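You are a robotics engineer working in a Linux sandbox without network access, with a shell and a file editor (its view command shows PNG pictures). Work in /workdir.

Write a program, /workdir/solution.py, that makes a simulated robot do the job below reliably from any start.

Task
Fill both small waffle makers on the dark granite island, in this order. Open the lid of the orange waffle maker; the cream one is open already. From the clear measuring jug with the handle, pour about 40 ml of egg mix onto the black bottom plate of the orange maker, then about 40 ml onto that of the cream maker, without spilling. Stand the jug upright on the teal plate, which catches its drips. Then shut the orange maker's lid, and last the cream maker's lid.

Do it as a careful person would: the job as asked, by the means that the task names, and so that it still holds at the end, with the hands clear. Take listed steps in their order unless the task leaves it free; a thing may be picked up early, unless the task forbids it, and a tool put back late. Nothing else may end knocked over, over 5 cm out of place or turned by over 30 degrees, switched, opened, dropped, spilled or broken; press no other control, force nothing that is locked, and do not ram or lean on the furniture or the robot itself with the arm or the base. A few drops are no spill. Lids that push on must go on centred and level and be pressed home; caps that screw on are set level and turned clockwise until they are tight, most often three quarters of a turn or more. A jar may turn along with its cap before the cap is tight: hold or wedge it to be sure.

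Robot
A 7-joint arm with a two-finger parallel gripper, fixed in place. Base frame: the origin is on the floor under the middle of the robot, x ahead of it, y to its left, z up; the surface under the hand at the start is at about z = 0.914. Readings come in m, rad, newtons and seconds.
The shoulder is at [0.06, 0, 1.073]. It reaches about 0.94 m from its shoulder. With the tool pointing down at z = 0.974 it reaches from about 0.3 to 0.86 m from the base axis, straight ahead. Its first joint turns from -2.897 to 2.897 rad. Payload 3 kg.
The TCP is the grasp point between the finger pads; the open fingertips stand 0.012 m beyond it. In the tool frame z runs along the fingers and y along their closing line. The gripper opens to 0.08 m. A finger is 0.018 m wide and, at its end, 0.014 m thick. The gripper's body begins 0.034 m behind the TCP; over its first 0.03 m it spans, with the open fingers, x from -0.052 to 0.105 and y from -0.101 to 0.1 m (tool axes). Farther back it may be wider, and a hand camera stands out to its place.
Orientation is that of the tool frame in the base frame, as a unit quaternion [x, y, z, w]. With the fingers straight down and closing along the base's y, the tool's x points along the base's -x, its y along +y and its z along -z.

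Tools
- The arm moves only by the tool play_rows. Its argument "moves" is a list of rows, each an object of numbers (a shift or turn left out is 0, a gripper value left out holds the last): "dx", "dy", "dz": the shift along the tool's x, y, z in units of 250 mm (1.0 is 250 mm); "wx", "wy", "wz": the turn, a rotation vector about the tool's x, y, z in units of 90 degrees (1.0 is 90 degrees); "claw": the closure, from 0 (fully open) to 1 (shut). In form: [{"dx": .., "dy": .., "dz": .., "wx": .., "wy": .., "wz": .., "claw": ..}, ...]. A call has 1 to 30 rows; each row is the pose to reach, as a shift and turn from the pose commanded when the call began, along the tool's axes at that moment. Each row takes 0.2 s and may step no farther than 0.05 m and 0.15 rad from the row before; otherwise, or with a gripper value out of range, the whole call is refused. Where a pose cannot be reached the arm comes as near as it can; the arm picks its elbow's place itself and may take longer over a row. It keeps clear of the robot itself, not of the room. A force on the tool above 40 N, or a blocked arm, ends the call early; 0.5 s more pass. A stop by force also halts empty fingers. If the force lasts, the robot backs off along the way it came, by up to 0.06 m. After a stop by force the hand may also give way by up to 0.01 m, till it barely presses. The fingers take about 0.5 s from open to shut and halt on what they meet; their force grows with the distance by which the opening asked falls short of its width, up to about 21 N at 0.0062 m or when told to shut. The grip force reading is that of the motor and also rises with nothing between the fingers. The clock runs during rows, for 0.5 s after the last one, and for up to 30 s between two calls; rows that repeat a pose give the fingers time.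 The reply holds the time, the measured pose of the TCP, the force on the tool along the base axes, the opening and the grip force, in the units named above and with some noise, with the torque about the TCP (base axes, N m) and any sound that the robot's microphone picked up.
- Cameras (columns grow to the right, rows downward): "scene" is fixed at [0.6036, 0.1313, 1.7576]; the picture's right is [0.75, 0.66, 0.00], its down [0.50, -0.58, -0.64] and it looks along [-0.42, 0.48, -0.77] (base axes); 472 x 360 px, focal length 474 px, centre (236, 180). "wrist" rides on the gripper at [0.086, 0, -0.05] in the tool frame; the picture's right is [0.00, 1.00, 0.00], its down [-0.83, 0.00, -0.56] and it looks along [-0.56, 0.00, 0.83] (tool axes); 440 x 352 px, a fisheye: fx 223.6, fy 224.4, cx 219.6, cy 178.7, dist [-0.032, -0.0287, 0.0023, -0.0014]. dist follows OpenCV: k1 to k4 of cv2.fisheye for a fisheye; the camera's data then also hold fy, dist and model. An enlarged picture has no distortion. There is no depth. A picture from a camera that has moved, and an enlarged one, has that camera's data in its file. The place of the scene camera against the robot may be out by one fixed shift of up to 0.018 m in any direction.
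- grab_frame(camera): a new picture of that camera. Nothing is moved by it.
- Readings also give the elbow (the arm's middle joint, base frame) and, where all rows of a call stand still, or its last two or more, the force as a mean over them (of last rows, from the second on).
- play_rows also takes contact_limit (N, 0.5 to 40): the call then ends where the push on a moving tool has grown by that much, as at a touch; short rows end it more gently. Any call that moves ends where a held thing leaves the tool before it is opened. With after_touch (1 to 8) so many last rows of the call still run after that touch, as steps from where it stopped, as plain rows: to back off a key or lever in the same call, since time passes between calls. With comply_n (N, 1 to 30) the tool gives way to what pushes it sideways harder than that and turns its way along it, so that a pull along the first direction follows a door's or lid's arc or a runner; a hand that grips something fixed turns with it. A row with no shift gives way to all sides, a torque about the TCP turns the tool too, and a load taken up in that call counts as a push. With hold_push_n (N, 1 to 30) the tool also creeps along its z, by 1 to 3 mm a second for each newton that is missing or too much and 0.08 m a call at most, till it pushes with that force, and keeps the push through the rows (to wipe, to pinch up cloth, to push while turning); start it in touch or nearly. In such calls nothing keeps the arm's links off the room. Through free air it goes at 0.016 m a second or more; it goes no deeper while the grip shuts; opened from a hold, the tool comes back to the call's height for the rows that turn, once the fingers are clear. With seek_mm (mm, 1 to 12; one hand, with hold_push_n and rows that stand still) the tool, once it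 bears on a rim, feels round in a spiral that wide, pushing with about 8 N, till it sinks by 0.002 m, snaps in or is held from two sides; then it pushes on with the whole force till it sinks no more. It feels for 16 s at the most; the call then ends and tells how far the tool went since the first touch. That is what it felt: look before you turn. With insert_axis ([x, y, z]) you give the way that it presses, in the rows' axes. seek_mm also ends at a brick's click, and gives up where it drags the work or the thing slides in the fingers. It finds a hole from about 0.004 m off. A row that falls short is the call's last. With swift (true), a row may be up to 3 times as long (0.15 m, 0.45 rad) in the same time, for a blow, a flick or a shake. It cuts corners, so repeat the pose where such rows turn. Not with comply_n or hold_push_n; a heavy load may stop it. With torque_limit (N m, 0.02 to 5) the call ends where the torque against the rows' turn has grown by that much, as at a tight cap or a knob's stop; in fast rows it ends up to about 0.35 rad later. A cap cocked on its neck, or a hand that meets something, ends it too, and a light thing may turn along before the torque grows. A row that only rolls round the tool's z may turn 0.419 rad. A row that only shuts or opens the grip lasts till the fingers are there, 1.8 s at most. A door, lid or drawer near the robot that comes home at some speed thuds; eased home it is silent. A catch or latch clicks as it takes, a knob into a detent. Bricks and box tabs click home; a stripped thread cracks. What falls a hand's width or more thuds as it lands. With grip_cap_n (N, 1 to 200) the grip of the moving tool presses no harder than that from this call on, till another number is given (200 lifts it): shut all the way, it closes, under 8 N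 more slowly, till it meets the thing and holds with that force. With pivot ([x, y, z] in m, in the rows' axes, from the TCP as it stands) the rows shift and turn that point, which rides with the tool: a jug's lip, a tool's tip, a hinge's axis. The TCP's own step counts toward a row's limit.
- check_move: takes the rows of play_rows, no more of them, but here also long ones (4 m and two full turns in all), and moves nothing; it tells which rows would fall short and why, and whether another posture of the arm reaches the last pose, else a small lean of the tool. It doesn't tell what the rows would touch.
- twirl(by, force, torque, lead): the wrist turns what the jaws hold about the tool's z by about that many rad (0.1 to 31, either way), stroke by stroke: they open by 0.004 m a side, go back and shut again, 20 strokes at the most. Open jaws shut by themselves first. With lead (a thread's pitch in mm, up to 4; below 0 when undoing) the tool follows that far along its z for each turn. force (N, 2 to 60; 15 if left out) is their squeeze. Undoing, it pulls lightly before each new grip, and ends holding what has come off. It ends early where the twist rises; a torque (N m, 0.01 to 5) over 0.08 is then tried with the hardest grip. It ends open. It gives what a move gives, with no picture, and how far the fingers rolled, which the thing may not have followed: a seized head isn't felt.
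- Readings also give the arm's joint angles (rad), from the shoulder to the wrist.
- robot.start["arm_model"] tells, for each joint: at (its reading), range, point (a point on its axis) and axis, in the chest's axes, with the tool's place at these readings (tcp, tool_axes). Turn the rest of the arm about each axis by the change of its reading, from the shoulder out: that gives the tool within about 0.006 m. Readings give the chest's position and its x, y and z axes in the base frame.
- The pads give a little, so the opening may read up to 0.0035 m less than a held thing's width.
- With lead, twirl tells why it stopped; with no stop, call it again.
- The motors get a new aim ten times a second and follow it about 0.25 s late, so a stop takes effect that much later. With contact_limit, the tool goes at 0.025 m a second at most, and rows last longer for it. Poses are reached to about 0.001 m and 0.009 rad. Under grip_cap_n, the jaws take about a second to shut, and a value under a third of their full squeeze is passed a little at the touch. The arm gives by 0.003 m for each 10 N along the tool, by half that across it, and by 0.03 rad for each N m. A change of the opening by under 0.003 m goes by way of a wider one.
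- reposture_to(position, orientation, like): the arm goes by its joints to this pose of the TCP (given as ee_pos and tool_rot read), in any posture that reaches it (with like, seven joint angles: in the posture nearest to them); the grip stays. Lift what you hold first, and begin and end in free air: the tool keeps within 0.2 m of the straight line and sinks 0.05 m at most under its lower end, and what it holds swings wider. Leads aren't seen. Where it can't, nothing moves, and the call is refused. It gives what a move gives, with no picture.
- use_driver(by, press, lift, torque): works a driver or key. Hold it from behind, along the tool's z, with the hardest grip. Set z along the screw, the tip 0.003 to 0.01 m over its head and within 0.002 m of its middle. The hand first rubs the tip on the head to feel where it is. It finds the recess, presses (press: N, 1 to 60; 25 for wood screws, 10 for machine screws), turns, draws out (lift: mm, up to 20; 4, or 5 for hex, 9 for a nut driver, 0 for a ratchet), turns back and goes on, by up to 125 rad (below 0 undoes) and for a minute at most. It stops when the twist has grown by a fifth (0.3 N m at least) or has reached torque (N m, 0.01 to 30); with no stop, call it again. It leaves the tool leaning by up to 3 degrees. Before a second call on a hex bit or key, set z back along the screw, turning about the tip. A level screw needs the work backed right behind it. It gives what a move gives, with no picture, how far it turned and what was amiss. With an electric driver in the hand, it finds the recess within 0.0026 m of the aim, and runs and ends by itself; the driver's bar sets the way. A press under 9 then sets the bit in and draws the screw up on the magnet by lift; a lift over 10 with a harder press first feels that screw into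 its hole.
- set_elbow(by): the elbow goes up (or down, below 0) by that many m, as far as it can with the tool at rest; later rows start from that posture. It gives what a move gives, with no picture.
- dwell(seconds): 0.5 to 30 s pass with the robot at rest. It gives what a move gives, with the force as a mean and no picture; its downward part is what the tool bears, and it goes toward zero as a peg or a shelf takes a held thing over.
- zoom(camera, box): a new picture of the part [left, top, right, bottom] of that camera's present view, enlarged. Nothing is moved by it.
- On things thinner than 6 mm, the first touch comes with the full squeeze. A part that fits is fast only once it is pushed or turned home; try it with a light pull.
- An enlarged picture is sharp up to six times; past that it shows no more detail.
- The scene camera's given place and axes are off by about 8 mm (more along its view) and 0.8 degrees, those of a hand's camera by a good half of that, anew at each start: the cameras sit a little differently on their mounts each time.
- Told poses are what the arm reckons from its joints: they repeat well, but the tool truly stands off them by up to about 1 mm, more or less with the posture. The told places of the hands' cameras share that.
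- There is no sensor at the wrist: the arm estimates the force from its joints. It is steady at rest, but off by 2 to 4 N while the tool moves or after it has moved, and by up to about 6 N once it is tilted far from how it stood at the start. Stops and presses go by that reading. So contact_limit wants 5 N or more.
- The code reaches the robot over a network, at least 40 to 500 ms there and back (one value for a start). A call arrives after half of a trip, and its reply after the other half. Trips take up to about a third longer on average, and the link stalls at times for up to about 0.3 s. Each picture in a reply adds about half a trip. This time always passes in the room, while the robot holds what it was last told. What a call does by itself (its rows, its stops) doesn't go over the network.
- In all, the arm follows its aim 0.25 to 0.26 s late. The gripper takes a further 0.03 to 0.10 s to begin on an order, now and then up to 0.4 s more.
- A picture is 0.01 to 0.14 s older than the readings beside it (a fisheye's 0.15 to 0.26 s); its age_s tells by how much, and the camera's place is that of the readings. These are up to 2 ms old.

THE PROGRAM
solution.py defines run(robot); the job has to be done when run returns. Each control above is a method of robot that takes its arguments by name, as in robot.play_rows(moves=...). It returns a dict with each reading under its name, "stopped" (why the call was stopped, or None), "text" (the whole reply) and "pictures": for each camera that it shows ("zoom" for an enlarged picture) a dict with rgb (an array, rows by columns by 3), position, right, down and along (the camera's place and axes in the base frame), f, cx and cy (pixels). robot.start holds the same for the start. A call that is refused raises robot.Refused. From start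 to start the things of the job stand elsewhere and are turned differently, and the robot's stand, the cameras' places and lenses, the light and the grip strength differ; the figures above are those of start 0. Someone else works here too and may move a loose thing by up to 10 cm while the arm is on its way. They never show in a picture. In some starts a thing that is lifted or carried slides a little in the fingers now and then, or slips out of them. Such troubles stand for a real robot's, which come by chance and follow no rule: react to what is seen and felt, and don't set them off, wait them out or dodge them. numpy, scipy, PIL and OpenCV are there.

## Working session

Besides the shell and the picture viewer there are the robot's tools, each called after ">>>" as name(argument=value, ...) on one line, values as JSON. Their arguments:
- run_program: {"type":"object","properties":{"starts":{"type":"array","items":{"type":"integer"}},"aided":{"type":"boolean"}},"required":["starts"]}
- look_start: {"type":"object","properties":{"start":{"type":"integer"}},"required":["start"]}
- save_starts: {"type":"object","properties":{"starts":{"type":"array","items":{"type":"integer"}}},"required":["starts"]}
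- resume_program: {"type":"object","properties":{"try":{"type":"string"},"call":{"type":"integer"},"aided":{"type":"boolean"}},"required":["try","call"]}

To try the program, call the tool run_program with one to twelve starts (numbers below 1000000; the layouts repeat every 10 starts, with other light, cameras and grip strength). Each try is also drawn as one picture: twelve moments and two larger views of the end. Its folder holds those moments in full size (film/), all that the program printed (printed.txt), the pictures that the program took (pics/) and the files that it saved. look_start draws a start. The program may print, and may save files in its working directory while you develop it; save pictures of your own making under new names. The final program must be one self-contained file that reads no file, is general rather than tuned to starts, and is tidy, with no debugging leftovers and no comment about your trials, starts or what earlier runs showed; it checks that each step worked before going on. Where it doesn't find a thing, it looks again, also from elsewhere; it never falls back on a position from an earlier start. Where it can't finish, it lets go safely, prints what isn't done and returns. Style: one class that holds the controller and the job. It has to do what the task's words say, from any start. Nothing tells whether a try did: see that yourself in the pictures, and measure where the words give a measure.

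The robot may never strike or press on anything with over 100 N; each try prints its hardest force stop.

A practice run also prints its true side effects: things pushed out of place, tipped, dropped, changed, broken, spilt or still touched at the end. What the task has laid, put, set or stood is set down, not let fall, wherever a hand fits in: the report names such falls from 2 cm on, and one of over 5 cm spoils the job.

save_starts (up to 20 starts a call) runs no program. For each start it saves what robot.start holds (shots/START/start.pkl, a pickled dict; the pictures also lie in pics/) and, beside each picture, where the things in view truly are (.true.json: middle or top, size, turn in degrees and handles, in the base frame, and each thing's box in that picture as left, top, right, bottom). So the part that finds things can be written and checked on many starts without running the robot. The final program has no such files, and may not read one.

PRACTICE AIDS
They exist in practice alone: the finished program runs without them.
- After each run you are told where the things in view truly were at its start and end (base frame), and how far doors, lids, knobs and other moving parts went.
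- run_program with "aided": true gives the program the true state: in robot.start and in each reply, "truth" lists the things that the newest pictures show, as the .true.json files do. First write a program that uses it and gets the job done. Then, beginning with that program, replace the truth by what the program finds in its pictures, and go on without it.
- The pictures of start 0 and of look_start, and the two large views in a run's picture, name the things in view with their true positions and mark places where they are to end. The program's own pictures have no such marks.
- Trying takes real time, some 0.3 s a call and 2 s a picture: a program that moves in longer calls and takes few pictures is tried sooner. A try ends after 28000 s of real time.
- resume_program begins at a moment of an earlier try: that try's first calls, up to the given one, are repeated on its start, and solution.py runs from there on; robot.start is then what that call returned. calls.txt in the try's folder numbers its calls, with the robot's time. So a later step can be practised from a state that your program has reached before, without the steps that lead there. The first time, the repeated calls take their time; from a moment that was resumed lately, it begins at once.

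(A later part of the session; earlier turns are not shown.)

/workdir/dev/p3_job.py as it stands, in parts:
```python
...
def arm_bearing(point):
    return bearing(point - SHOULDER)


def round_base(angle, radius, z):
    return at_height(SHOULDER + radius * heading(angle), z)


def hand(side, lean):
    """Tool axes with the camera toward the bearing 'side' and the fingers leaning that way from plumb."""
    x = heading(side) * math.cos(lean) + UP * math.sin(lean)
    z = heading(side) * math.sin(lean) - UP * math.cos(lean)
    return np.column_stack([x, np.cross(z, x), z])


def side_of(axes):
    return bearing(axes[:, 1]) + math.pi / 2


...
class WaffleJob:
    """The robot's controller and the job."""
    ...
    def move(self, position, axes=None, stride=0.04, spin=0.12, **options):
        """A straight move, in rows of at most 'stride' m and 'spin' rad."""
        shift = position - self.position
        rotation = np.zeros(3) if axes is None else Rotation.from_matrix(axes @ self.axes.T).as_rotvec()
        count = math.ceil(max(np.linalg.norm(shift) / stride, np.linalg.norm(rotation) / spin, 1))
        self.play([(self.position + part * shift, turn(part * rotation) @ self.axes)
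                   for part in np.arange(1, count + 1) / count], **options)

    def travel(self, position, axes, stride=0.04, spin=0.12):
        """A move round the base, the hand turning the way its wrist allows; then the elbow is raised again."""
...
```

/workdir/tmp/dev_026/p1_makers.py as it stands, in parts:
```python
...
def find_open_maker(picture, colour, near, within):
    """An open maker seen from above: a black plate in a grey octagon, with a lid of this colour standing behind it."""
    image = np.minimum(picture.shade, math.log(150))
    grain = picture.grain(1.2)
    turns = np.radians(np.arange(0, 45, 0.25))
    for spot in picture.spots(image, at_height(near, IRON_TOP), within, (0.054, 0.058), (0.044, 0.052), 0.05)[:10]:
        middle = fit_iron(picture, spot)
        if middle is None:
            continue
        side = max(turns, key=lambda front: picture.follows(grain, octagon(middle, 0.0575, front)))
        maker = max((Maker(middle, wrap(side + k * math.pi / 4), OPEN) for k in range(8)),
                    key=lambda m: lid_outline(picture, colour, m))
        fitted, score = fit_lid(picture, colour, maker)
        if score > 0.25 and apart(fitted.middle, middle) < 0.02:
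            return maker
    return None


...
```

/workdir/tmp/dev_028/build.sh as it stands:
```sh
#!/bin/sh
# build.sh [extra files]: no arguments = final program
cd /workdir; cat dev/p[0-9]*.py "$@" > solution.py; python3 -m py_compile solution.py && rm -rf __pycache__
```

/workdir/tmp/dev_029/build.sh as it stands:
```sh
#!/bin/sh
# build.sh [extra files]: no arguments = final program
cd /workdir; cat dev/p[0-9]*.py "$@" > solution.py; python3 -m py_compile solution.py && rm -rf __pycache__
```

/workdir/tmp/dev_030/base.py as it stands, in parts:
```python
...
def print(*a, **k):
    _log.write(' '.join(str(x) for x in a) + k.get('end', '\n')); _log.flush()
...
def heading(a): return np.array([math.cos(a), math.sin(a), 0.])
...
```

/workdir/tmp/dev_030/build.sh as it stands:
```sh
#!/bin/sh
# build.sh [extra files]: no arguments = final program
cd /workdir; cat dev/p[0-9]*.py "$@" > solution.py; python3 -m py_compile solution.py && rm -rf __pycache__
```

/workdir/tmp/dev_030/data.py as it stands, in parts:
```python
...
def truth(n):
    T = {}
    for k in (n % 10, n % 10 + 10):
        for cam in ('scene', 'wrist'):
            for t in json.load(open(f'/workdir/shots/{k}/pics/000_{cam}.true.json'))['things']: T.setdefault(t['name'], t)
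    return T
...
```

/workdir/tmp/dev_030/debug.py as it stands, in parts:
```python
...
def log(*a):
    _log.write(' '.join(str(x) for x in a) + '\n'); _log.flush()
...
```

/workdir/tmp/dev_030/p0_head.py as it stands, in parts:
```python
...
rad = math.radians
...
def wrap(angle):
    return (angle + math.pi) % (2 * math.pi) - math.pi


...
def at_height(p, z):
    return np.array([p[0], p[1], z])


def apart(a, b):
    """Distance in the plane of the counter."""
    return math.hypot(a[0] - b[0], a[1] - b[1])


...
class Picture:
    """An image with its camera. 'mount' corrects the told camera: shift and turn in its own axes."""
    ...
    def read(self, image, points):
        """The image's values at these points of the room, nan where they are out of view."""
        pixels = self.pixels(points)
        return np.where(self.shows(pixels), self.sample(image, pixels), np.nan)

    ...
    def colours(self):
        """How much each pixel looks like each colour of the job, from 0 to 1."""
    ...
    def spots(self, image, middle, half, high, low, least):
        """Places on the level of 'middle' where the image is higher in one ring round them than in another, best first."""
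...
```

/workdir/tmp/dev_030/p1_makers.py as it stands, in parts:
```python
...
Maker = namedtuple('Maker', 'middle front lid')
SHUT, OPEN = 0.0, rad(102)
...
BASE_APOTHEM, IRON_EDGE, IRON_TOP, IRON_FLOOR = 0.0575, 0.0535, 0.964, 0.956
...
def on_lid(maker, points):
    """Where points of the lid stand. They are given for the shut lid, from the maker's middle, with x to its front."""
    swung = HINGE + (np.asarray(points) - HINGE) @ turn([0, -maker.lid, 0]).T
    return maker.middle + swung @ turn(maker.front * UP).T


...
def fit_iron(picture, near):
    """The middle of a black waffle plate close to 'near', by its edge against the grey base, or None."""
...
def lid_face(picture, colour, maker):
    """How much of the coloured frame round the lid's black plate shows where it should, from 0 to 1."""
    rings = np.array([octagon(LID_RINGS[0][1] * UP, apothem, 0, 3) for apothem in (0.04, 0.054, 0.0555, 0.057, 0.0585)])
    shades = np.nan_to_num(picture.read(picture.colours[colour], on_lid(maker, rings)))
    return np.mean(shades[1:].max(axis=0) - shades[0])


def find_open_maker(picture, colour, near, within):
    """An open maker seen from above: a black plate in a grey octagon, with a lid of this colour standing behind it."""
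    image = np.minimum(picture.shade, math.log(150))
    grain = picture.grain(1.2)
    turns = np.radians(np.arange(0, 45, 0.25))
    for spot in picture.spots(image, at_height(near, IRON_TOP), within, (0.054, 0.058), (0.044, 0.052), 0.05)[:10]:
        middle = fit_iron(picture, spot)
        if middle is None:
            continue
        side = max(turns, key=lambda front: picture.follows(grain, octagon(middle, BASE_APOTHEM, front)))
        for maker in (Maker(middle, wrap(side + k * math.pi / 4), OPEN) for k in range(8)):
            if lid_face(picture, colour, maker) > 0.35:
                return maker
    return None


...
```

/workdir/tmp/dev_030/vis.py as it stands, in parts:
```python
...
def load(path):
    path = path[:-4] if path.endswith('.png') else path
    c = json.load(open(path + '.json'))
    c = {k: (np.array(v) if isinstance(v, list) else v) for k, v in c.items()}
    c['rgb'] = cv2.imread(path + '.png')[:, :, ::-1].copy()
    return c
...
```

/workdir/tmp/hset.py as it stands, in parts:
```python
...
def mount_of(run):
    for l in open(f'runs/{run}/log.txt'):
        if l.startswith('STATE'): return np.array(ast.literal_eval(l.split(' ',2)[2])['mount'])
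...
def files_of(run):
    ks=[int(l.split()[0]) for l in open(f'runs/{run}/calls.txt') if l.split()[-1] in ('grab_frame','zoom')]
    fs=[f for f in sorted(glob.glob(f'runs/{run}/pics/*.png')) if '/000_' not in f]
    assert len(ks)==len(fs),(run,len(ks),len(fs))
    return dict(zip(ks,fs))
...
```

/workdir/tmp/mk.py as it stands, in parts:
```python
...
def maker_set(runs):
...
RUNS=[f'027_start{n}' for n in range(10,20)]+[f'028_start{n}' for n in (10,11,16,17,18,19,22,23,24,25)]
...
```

View /workdir/tmp/a.png

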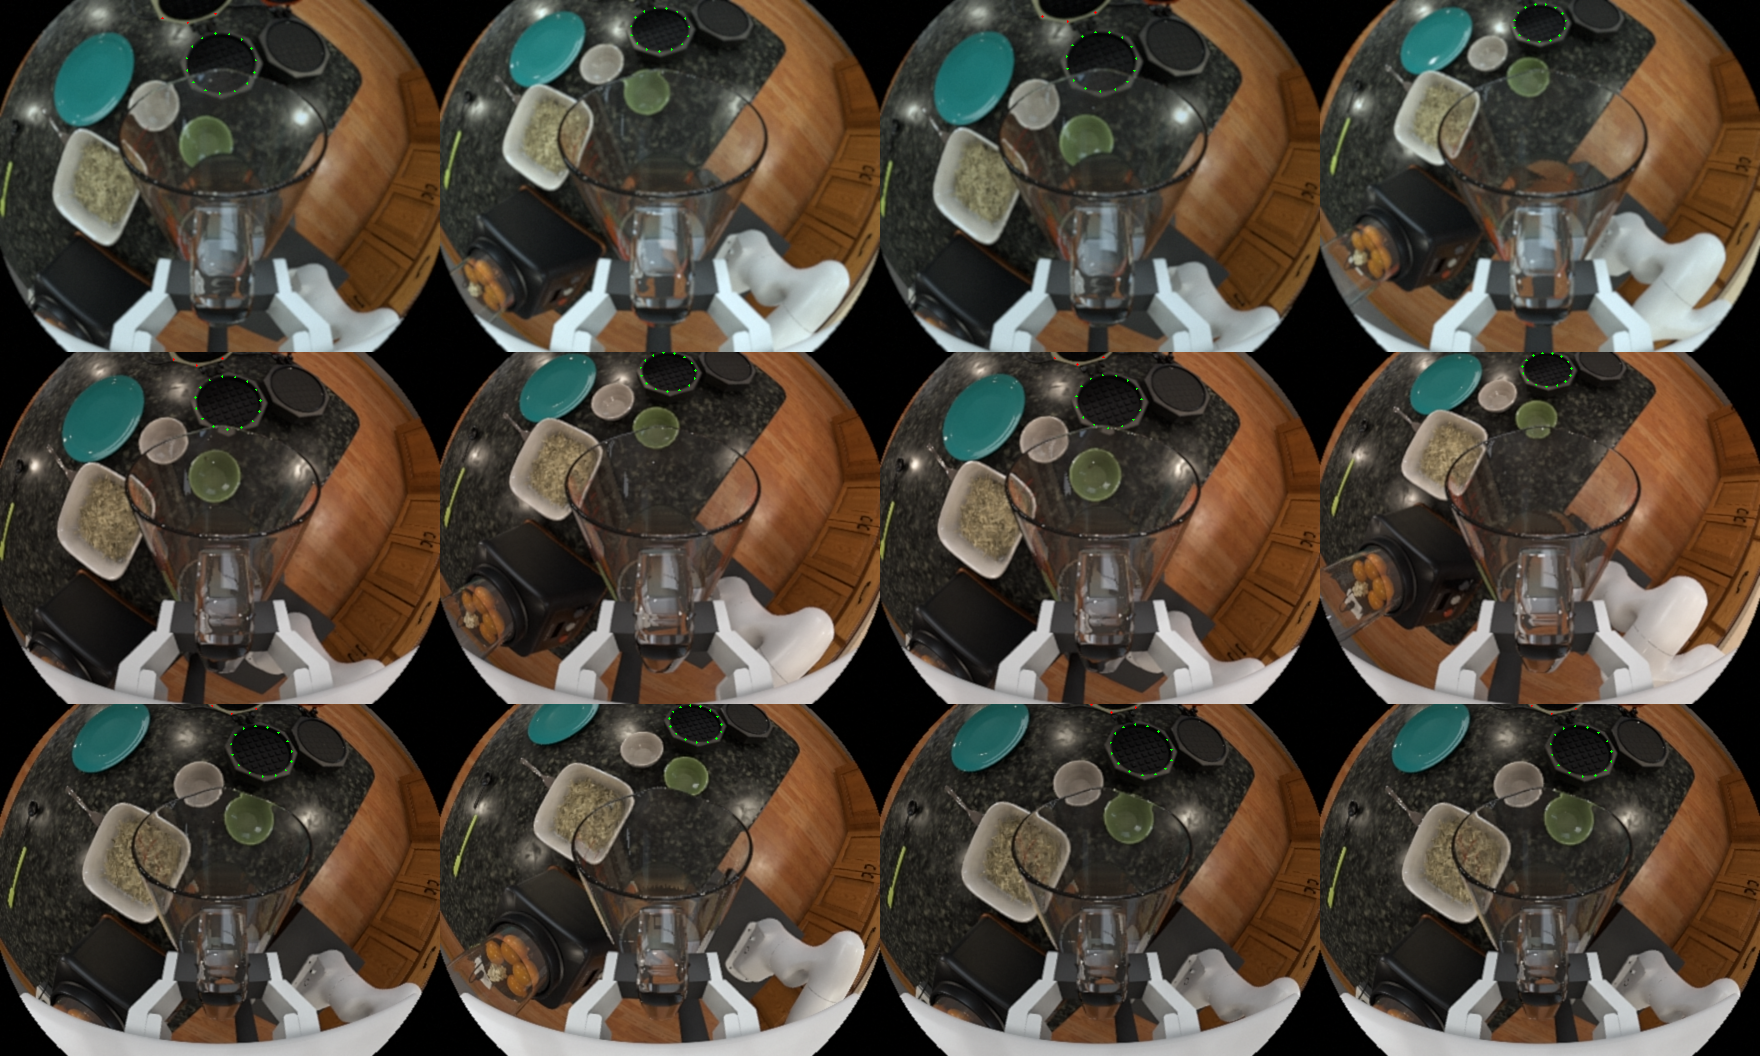

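```bash
cd /workdir && cat > dev/x_dead.py <<'E'

def experiment(robot):
    job = WaffleJob(robot)
    job.move(round_base(rad(75), 0.36, max(job.position[2], 1.3)))
    for twist, extra in ((0.5, 0.3), (-5.2, -0.3)):
        for r in (0.33,):
            p = round_base(rad(65), r, 1.2); b = arm_bearing(p)
            job.travel(p, hand(b + twist - 0.01 * np.sign(extra), 0), spin=0.14); log(twist, r, 'at', NOW['q'])
            try:
                job.move(p, hand(b + twist + extra, 0), spin=0.05); log('  turned', NOW['q'], math.degrees(wrap(side_of(job.axes) - b - twist - extra)))
                job.move(at_height(p, 1.04), hand(b + twist + extra, 0), stride=0.02); log('  low', NOW['q'], math.degrees(wrap(side_of(job.axes) - b - twist - extra)))
            except Trouble as e: log('  ', e, NOW['q'], math.degrees(wrap(side_of(job.axes) - b - twist - extra)))
            job.move(at_height(job.position, 1.2)); log('  up', NOW['q'])
E
dev/build.sh dev/debug.py dev/x_dead.py
```

```text
(no output)
```

>>> run_program(starts=[9], aided=true)

```text
start 9: the program ran to its end; ended at 36 s after 13 calls; force stops 0; side effects: none; picture: runs/032_start9/film.png
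truly, at the start (base frame, m): orange waffle maker lid middle [0.474, 0.413, 0.981], turned to -0.0 degrees (shut 0.0, open 102.0); measuring jug middle [0.097, 0.361, 0.986], turned 0.0 degrees; orange waffle maker middle [0.481, 0.422, 0.942], turned -126.0 degrees; cream waffle maker middle [0.37, 0.495, 0.943], turned -120.0 degrees; side plate middle [0.22, 0.695, 0.924], turned -180.0 degrees; cream waffle maker lid middle [0.417, 0.576, 1.035], turned to 102.0 degrees (shut 0.0, open 102.0); green pinch bowl middle [0.25, 0.425, 0.935], turned -180.0 degrees
truly, at the end (base frame, m): orange waffle maker lid middle [0.474, 0.413, 0.981], turned to -0.0 degrees (shut 0.0, open 102.0); measuring jug middle [0.097, 0.361, 0.986], turned 0.0 degrees; orange waffle maker middle [0.481, 0.422, 0.942], turned -126.0 degrees; cream waffle maker middle [0.37, 0.495, 0.943], turned -120.0 degrees; side plate middle [0.22, 0.695, 0.924], turned -180.0 degrees; cream waffle maker lid middle [0.417, 0.576, 1.035], turned to 102.0 degrees (shut 0.0, open 102.0); green pinch bowl middle [0.25, 0.425, 0.935], turned -180.0 degrees; pulse key middle [-0.079, 0.332, 1.016], slid to -0.0 (shut 0.0, open 0.002); blender cup middle [-0.122, 0.442, 1.195], turned -176.0 degrees; white pinch bowl middle [0.247, 0.528, 0.935], turned 180.0 degrees; blend key middle [-0.115, 0.33, 1.016], slid to -0.0 (shut 0.0, open 0.002); blender lid middle [-0.122, 0.442, 1.107], turned -176.0 degrees; square white bowl middle [0.08, 0.535, 0.945], turned -172.0 degrees; power key middle [-0.151, 0.327, 1.016], slid to -0.0 (shut 0.0, open 0.002); blender base middle [-0.125, 0.421, 1.02], turned -176.0 degrees
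truly, parts that move: orange waffle maker lid turns from 0 (shut) to 102 (open) degrees: -0 at the start, -0 to -0 on the way, -0 at the end; cream waffle maker lid turns from 0 (shut) to 102 (open) degrees: 102 at the start, 102 to 102 on the way, 102 at the end; pulse key slides from 0 (shut) to 2 (open) mm: -0 at the start, -0 to -0 on the way, -0 at the end; blend key slides from 0 (shut) to 2 (open) mm: -0 at the start, -0 to -0 on the way, -0 at the end; power key slides from 0 (shut) to 2 (open) mm: -0 at the start, -0 to -0 on the way, -0 at the end
```

```bash
cd /workdir; cat $(ls -d runs/03*_start9 | tail -1)/log.txt | cut -c1-260
```

```text
0.5 0.33 at [1.314, -0.735, -0.127, 2.4, -0.084, 1.473, -3.536]
  turned [1.691, -0.803, -0.386, 2.389, -0.272, 1.517, -3.643] -0.15453649643696693
  low [1.895, -0.867, -0.719, 2.738, -0.569, 1.19, -3.459] -0.15453649643696693
  up [2.014, -0.927, -0.571, 2.372, -0.449, 1.606, -3.445]
-5.2 0.33 at [0.925, -0.742, 0.152, 2.4, 0.096, 1.471, 1.936]
  turned [0.595, -0.801, 0.372, 2.395, 0.265, 1.513, 2.073] -0.17634586126384189
  low [0.379, -0.864, 0.714, 2.738, 0.565, 1.189, 1.887] -0.08264037784587731
  up [0.267, -0.92, 0.564, 2.375, 0.442, 1.597, 1.874]
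END 13 calls 35.6 s; cpu 0
```

```bash
cd /workdir && python3 - <<'E'
p='dev/p1_makers.py'; s=open(p).read()
s=s.replace('''    """How much of the coloured frame round the lid's black plate shows where it should, from 0 to 1."""''','''    """How much of the coloured frame round the lid's black plate shows where it should be in view, from 0 to 1."""''')
s=s.replace('''    shades = np.nan_to_num(picture.read(picture.colours[colour], on_lid(maker, rings)))
    return np.mean(shades[1:].max(axis=0) - shades[0])
''','''    shades = picture.read(picture.colours[colour], on_lid(maker, rings))
    frame = shades[1:].max(axis=0) - np.nan_to_num(shades[0])
    return np.nansum(frame) / max(np.isfinite(frame).sum(), 8)
''')
s=s.replace('''        for maker in (Maker(middle, wrap(side + k * math.pi / 4), OPEN) for k in range(8)):
            if lid_face(picture, colour, maker) > 0.35:
                return maker
''','''        maker = max((Maker(middle, wrap(side + k * math.pi / 4), OPEN) for k in range(8)),
                    key=lambda turned: lid_face(picture, colour, turned))
        if lid_face(picture, colour, maker) > 0.45:
            return maker
''')
open(p,'w').write(s)
E
cat > tmp/mk4.py <<'E'
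import sys; sys.path.insert(0,'tmp')
from mk import *
from multiprocessing import Pool
RUNS2=RUNS[10:]+[f'029_start{n}' for n in range(30,42)]+[f'031_start{n}' for n in (50,53,55,56,8)]
def ms(run):
    if run.endswith('start8'): return []
    return [s for s in maker_set([run]) if s[0]!='close' and s[5].lid]
S=[s for r in RUNS2 for s in ms(r)]
for n,k0 in ((58,167),(54,165),(52,166)):
    run=f'031_start{n}'; F=files_of(run); T=truth(n)['cream waffle maker']
    mk=Maker(at_height(np.array(T['centre'])+0.0115*heading(rad(T['yaw'])),IRON_TOP),rad(T['yaw']),OPEN)
    S+=[('cut',run,F[k],mount_of(run),'cream',mk) for k in [k for k in F if k>k0][0:3:2]]
def one(i):
    kind,run,f,M,col,mk=S[i]; P=Picture(load(f),M); other='orange' if col=='cream' else 'cream'
    right=lid_face(P,col,mk); wrong=max(lid_face(P,col,mk._replace(front=mk.front+k*math.pi/4)) for k in range(1,8))
    false=0
    for spot in P.spots(np.minimum(P.shade, math.log(150)), mk.middle, 0.35, (0.054, 0.058), (0.044, 0.052), 0.05)[:10]:
        m=fit_iron(P,spot)
        if m is not None and apart(m,mk.middle)>0.01:
            false=max(false,max(lid_face(P,col,Maker(m,rad(a),OPEN)) for a in range(0,360,8)))
    return (kind,col),[right,wrong,false],f
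if __name__=='__main__':
    np.set_printoptions(precision=2,suppress=True,linewidth=200); R={}
    for k,row,f in Pool(2).map(one,range(len(S))):
        R.setdefault(k,[]).append(row)
        if row[2]>0.42: print(k,np.array(row),f)
    for k,v in sorted(R.items()):
        v=np.array(v); print(k,len(v),'min',v.min(0),'med',np.median(v,0),'max',v.max(0))
E
time timeout 280 python3 tmp/mk4.py
```

```text
('locate', 'cream') [1.   0.09 0.44] runs/028_start10/pics/064_wrist.png
('approach', 'cream') [0.99 0.16 0.44] runs/028_start10/pics/161_wrist.png
('locate', 'cream') [1.   0.11 0.5 ] runs/028_start10/pics/255_wrist.png
('locate', 'cream') [1.   0.14 0.42] runs/028_start11/pics/059_wrist.png
('locate', 'cream') [1.   0.16 0.42] runs/028_start11/pics/245_wrist.png
('approach', 'cream') [0.97 0.06 0.57] runs/028_start22/pics/288_wrist.png
('locate', 'cream') [1.   0.08 0.42] runs/029_start34/pics/060_wrist.png
('approach', 'cream') 25 min [0.91 0.02 0.06] med [0.99 0.13 0.24] max [1.   0.22 0.57]
('approach', 'orange') 26 min [1.   0.03 0.21] med [1.   0.06 0.25] max [1.   0.09 0.38]
('cut', 'cream') 6 min [0.52 0.03 0.01] med [0.67 0.05 0.02] max [0.86 0.12 0.08]
('locate', 'cream') 50 min [0.99 0.05 0.23] med [1.   0.09 0.31] max [1.   0.18 0.5 ]
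('locate', 'orange') 50 min [0.95 0.   0.18] med [1.   0.03 0.25] max [1.   0.07 0.32]
real	0m14.567s
user	0m26.372s
sys	0m1.048s
```

```bash
cd /workdir && wc -l dev/*.py && cat dev/build.sh
```

```text
   121 dev/base.py
    57 dev/data.py
    89 dev/debug.py
    19 dev/e1.py
    99 dev/e10.py
    26 dev/e11.py
    22 dev/e12.py
    27 dev/e2.py
    27 dev/e3.py
    42 dev/e4.py
    25 dev/e5.py
    25 dev/e6.py
     7 dev/e7.py
    32 dev/e8.py
    17 dev/e9.py
   244 dev/p0_head.py
   181 dev/p1_makers.py
   113 dev/p2_jug.py
   656 dev/p3_job.py
    43 dev/vis.py
    14 dev/x_cal.py
    13 dev/x_dead.py
    66 dev/x_faults.py
  1965 total
#!/bin/sh
# build.sh [extra files]: no arguments = final program
cd /workdir; cat dev/p[0-9]*.py "$@" > solution.py; python3 -m py_compile solution.py && rm -rf __pycache__
```

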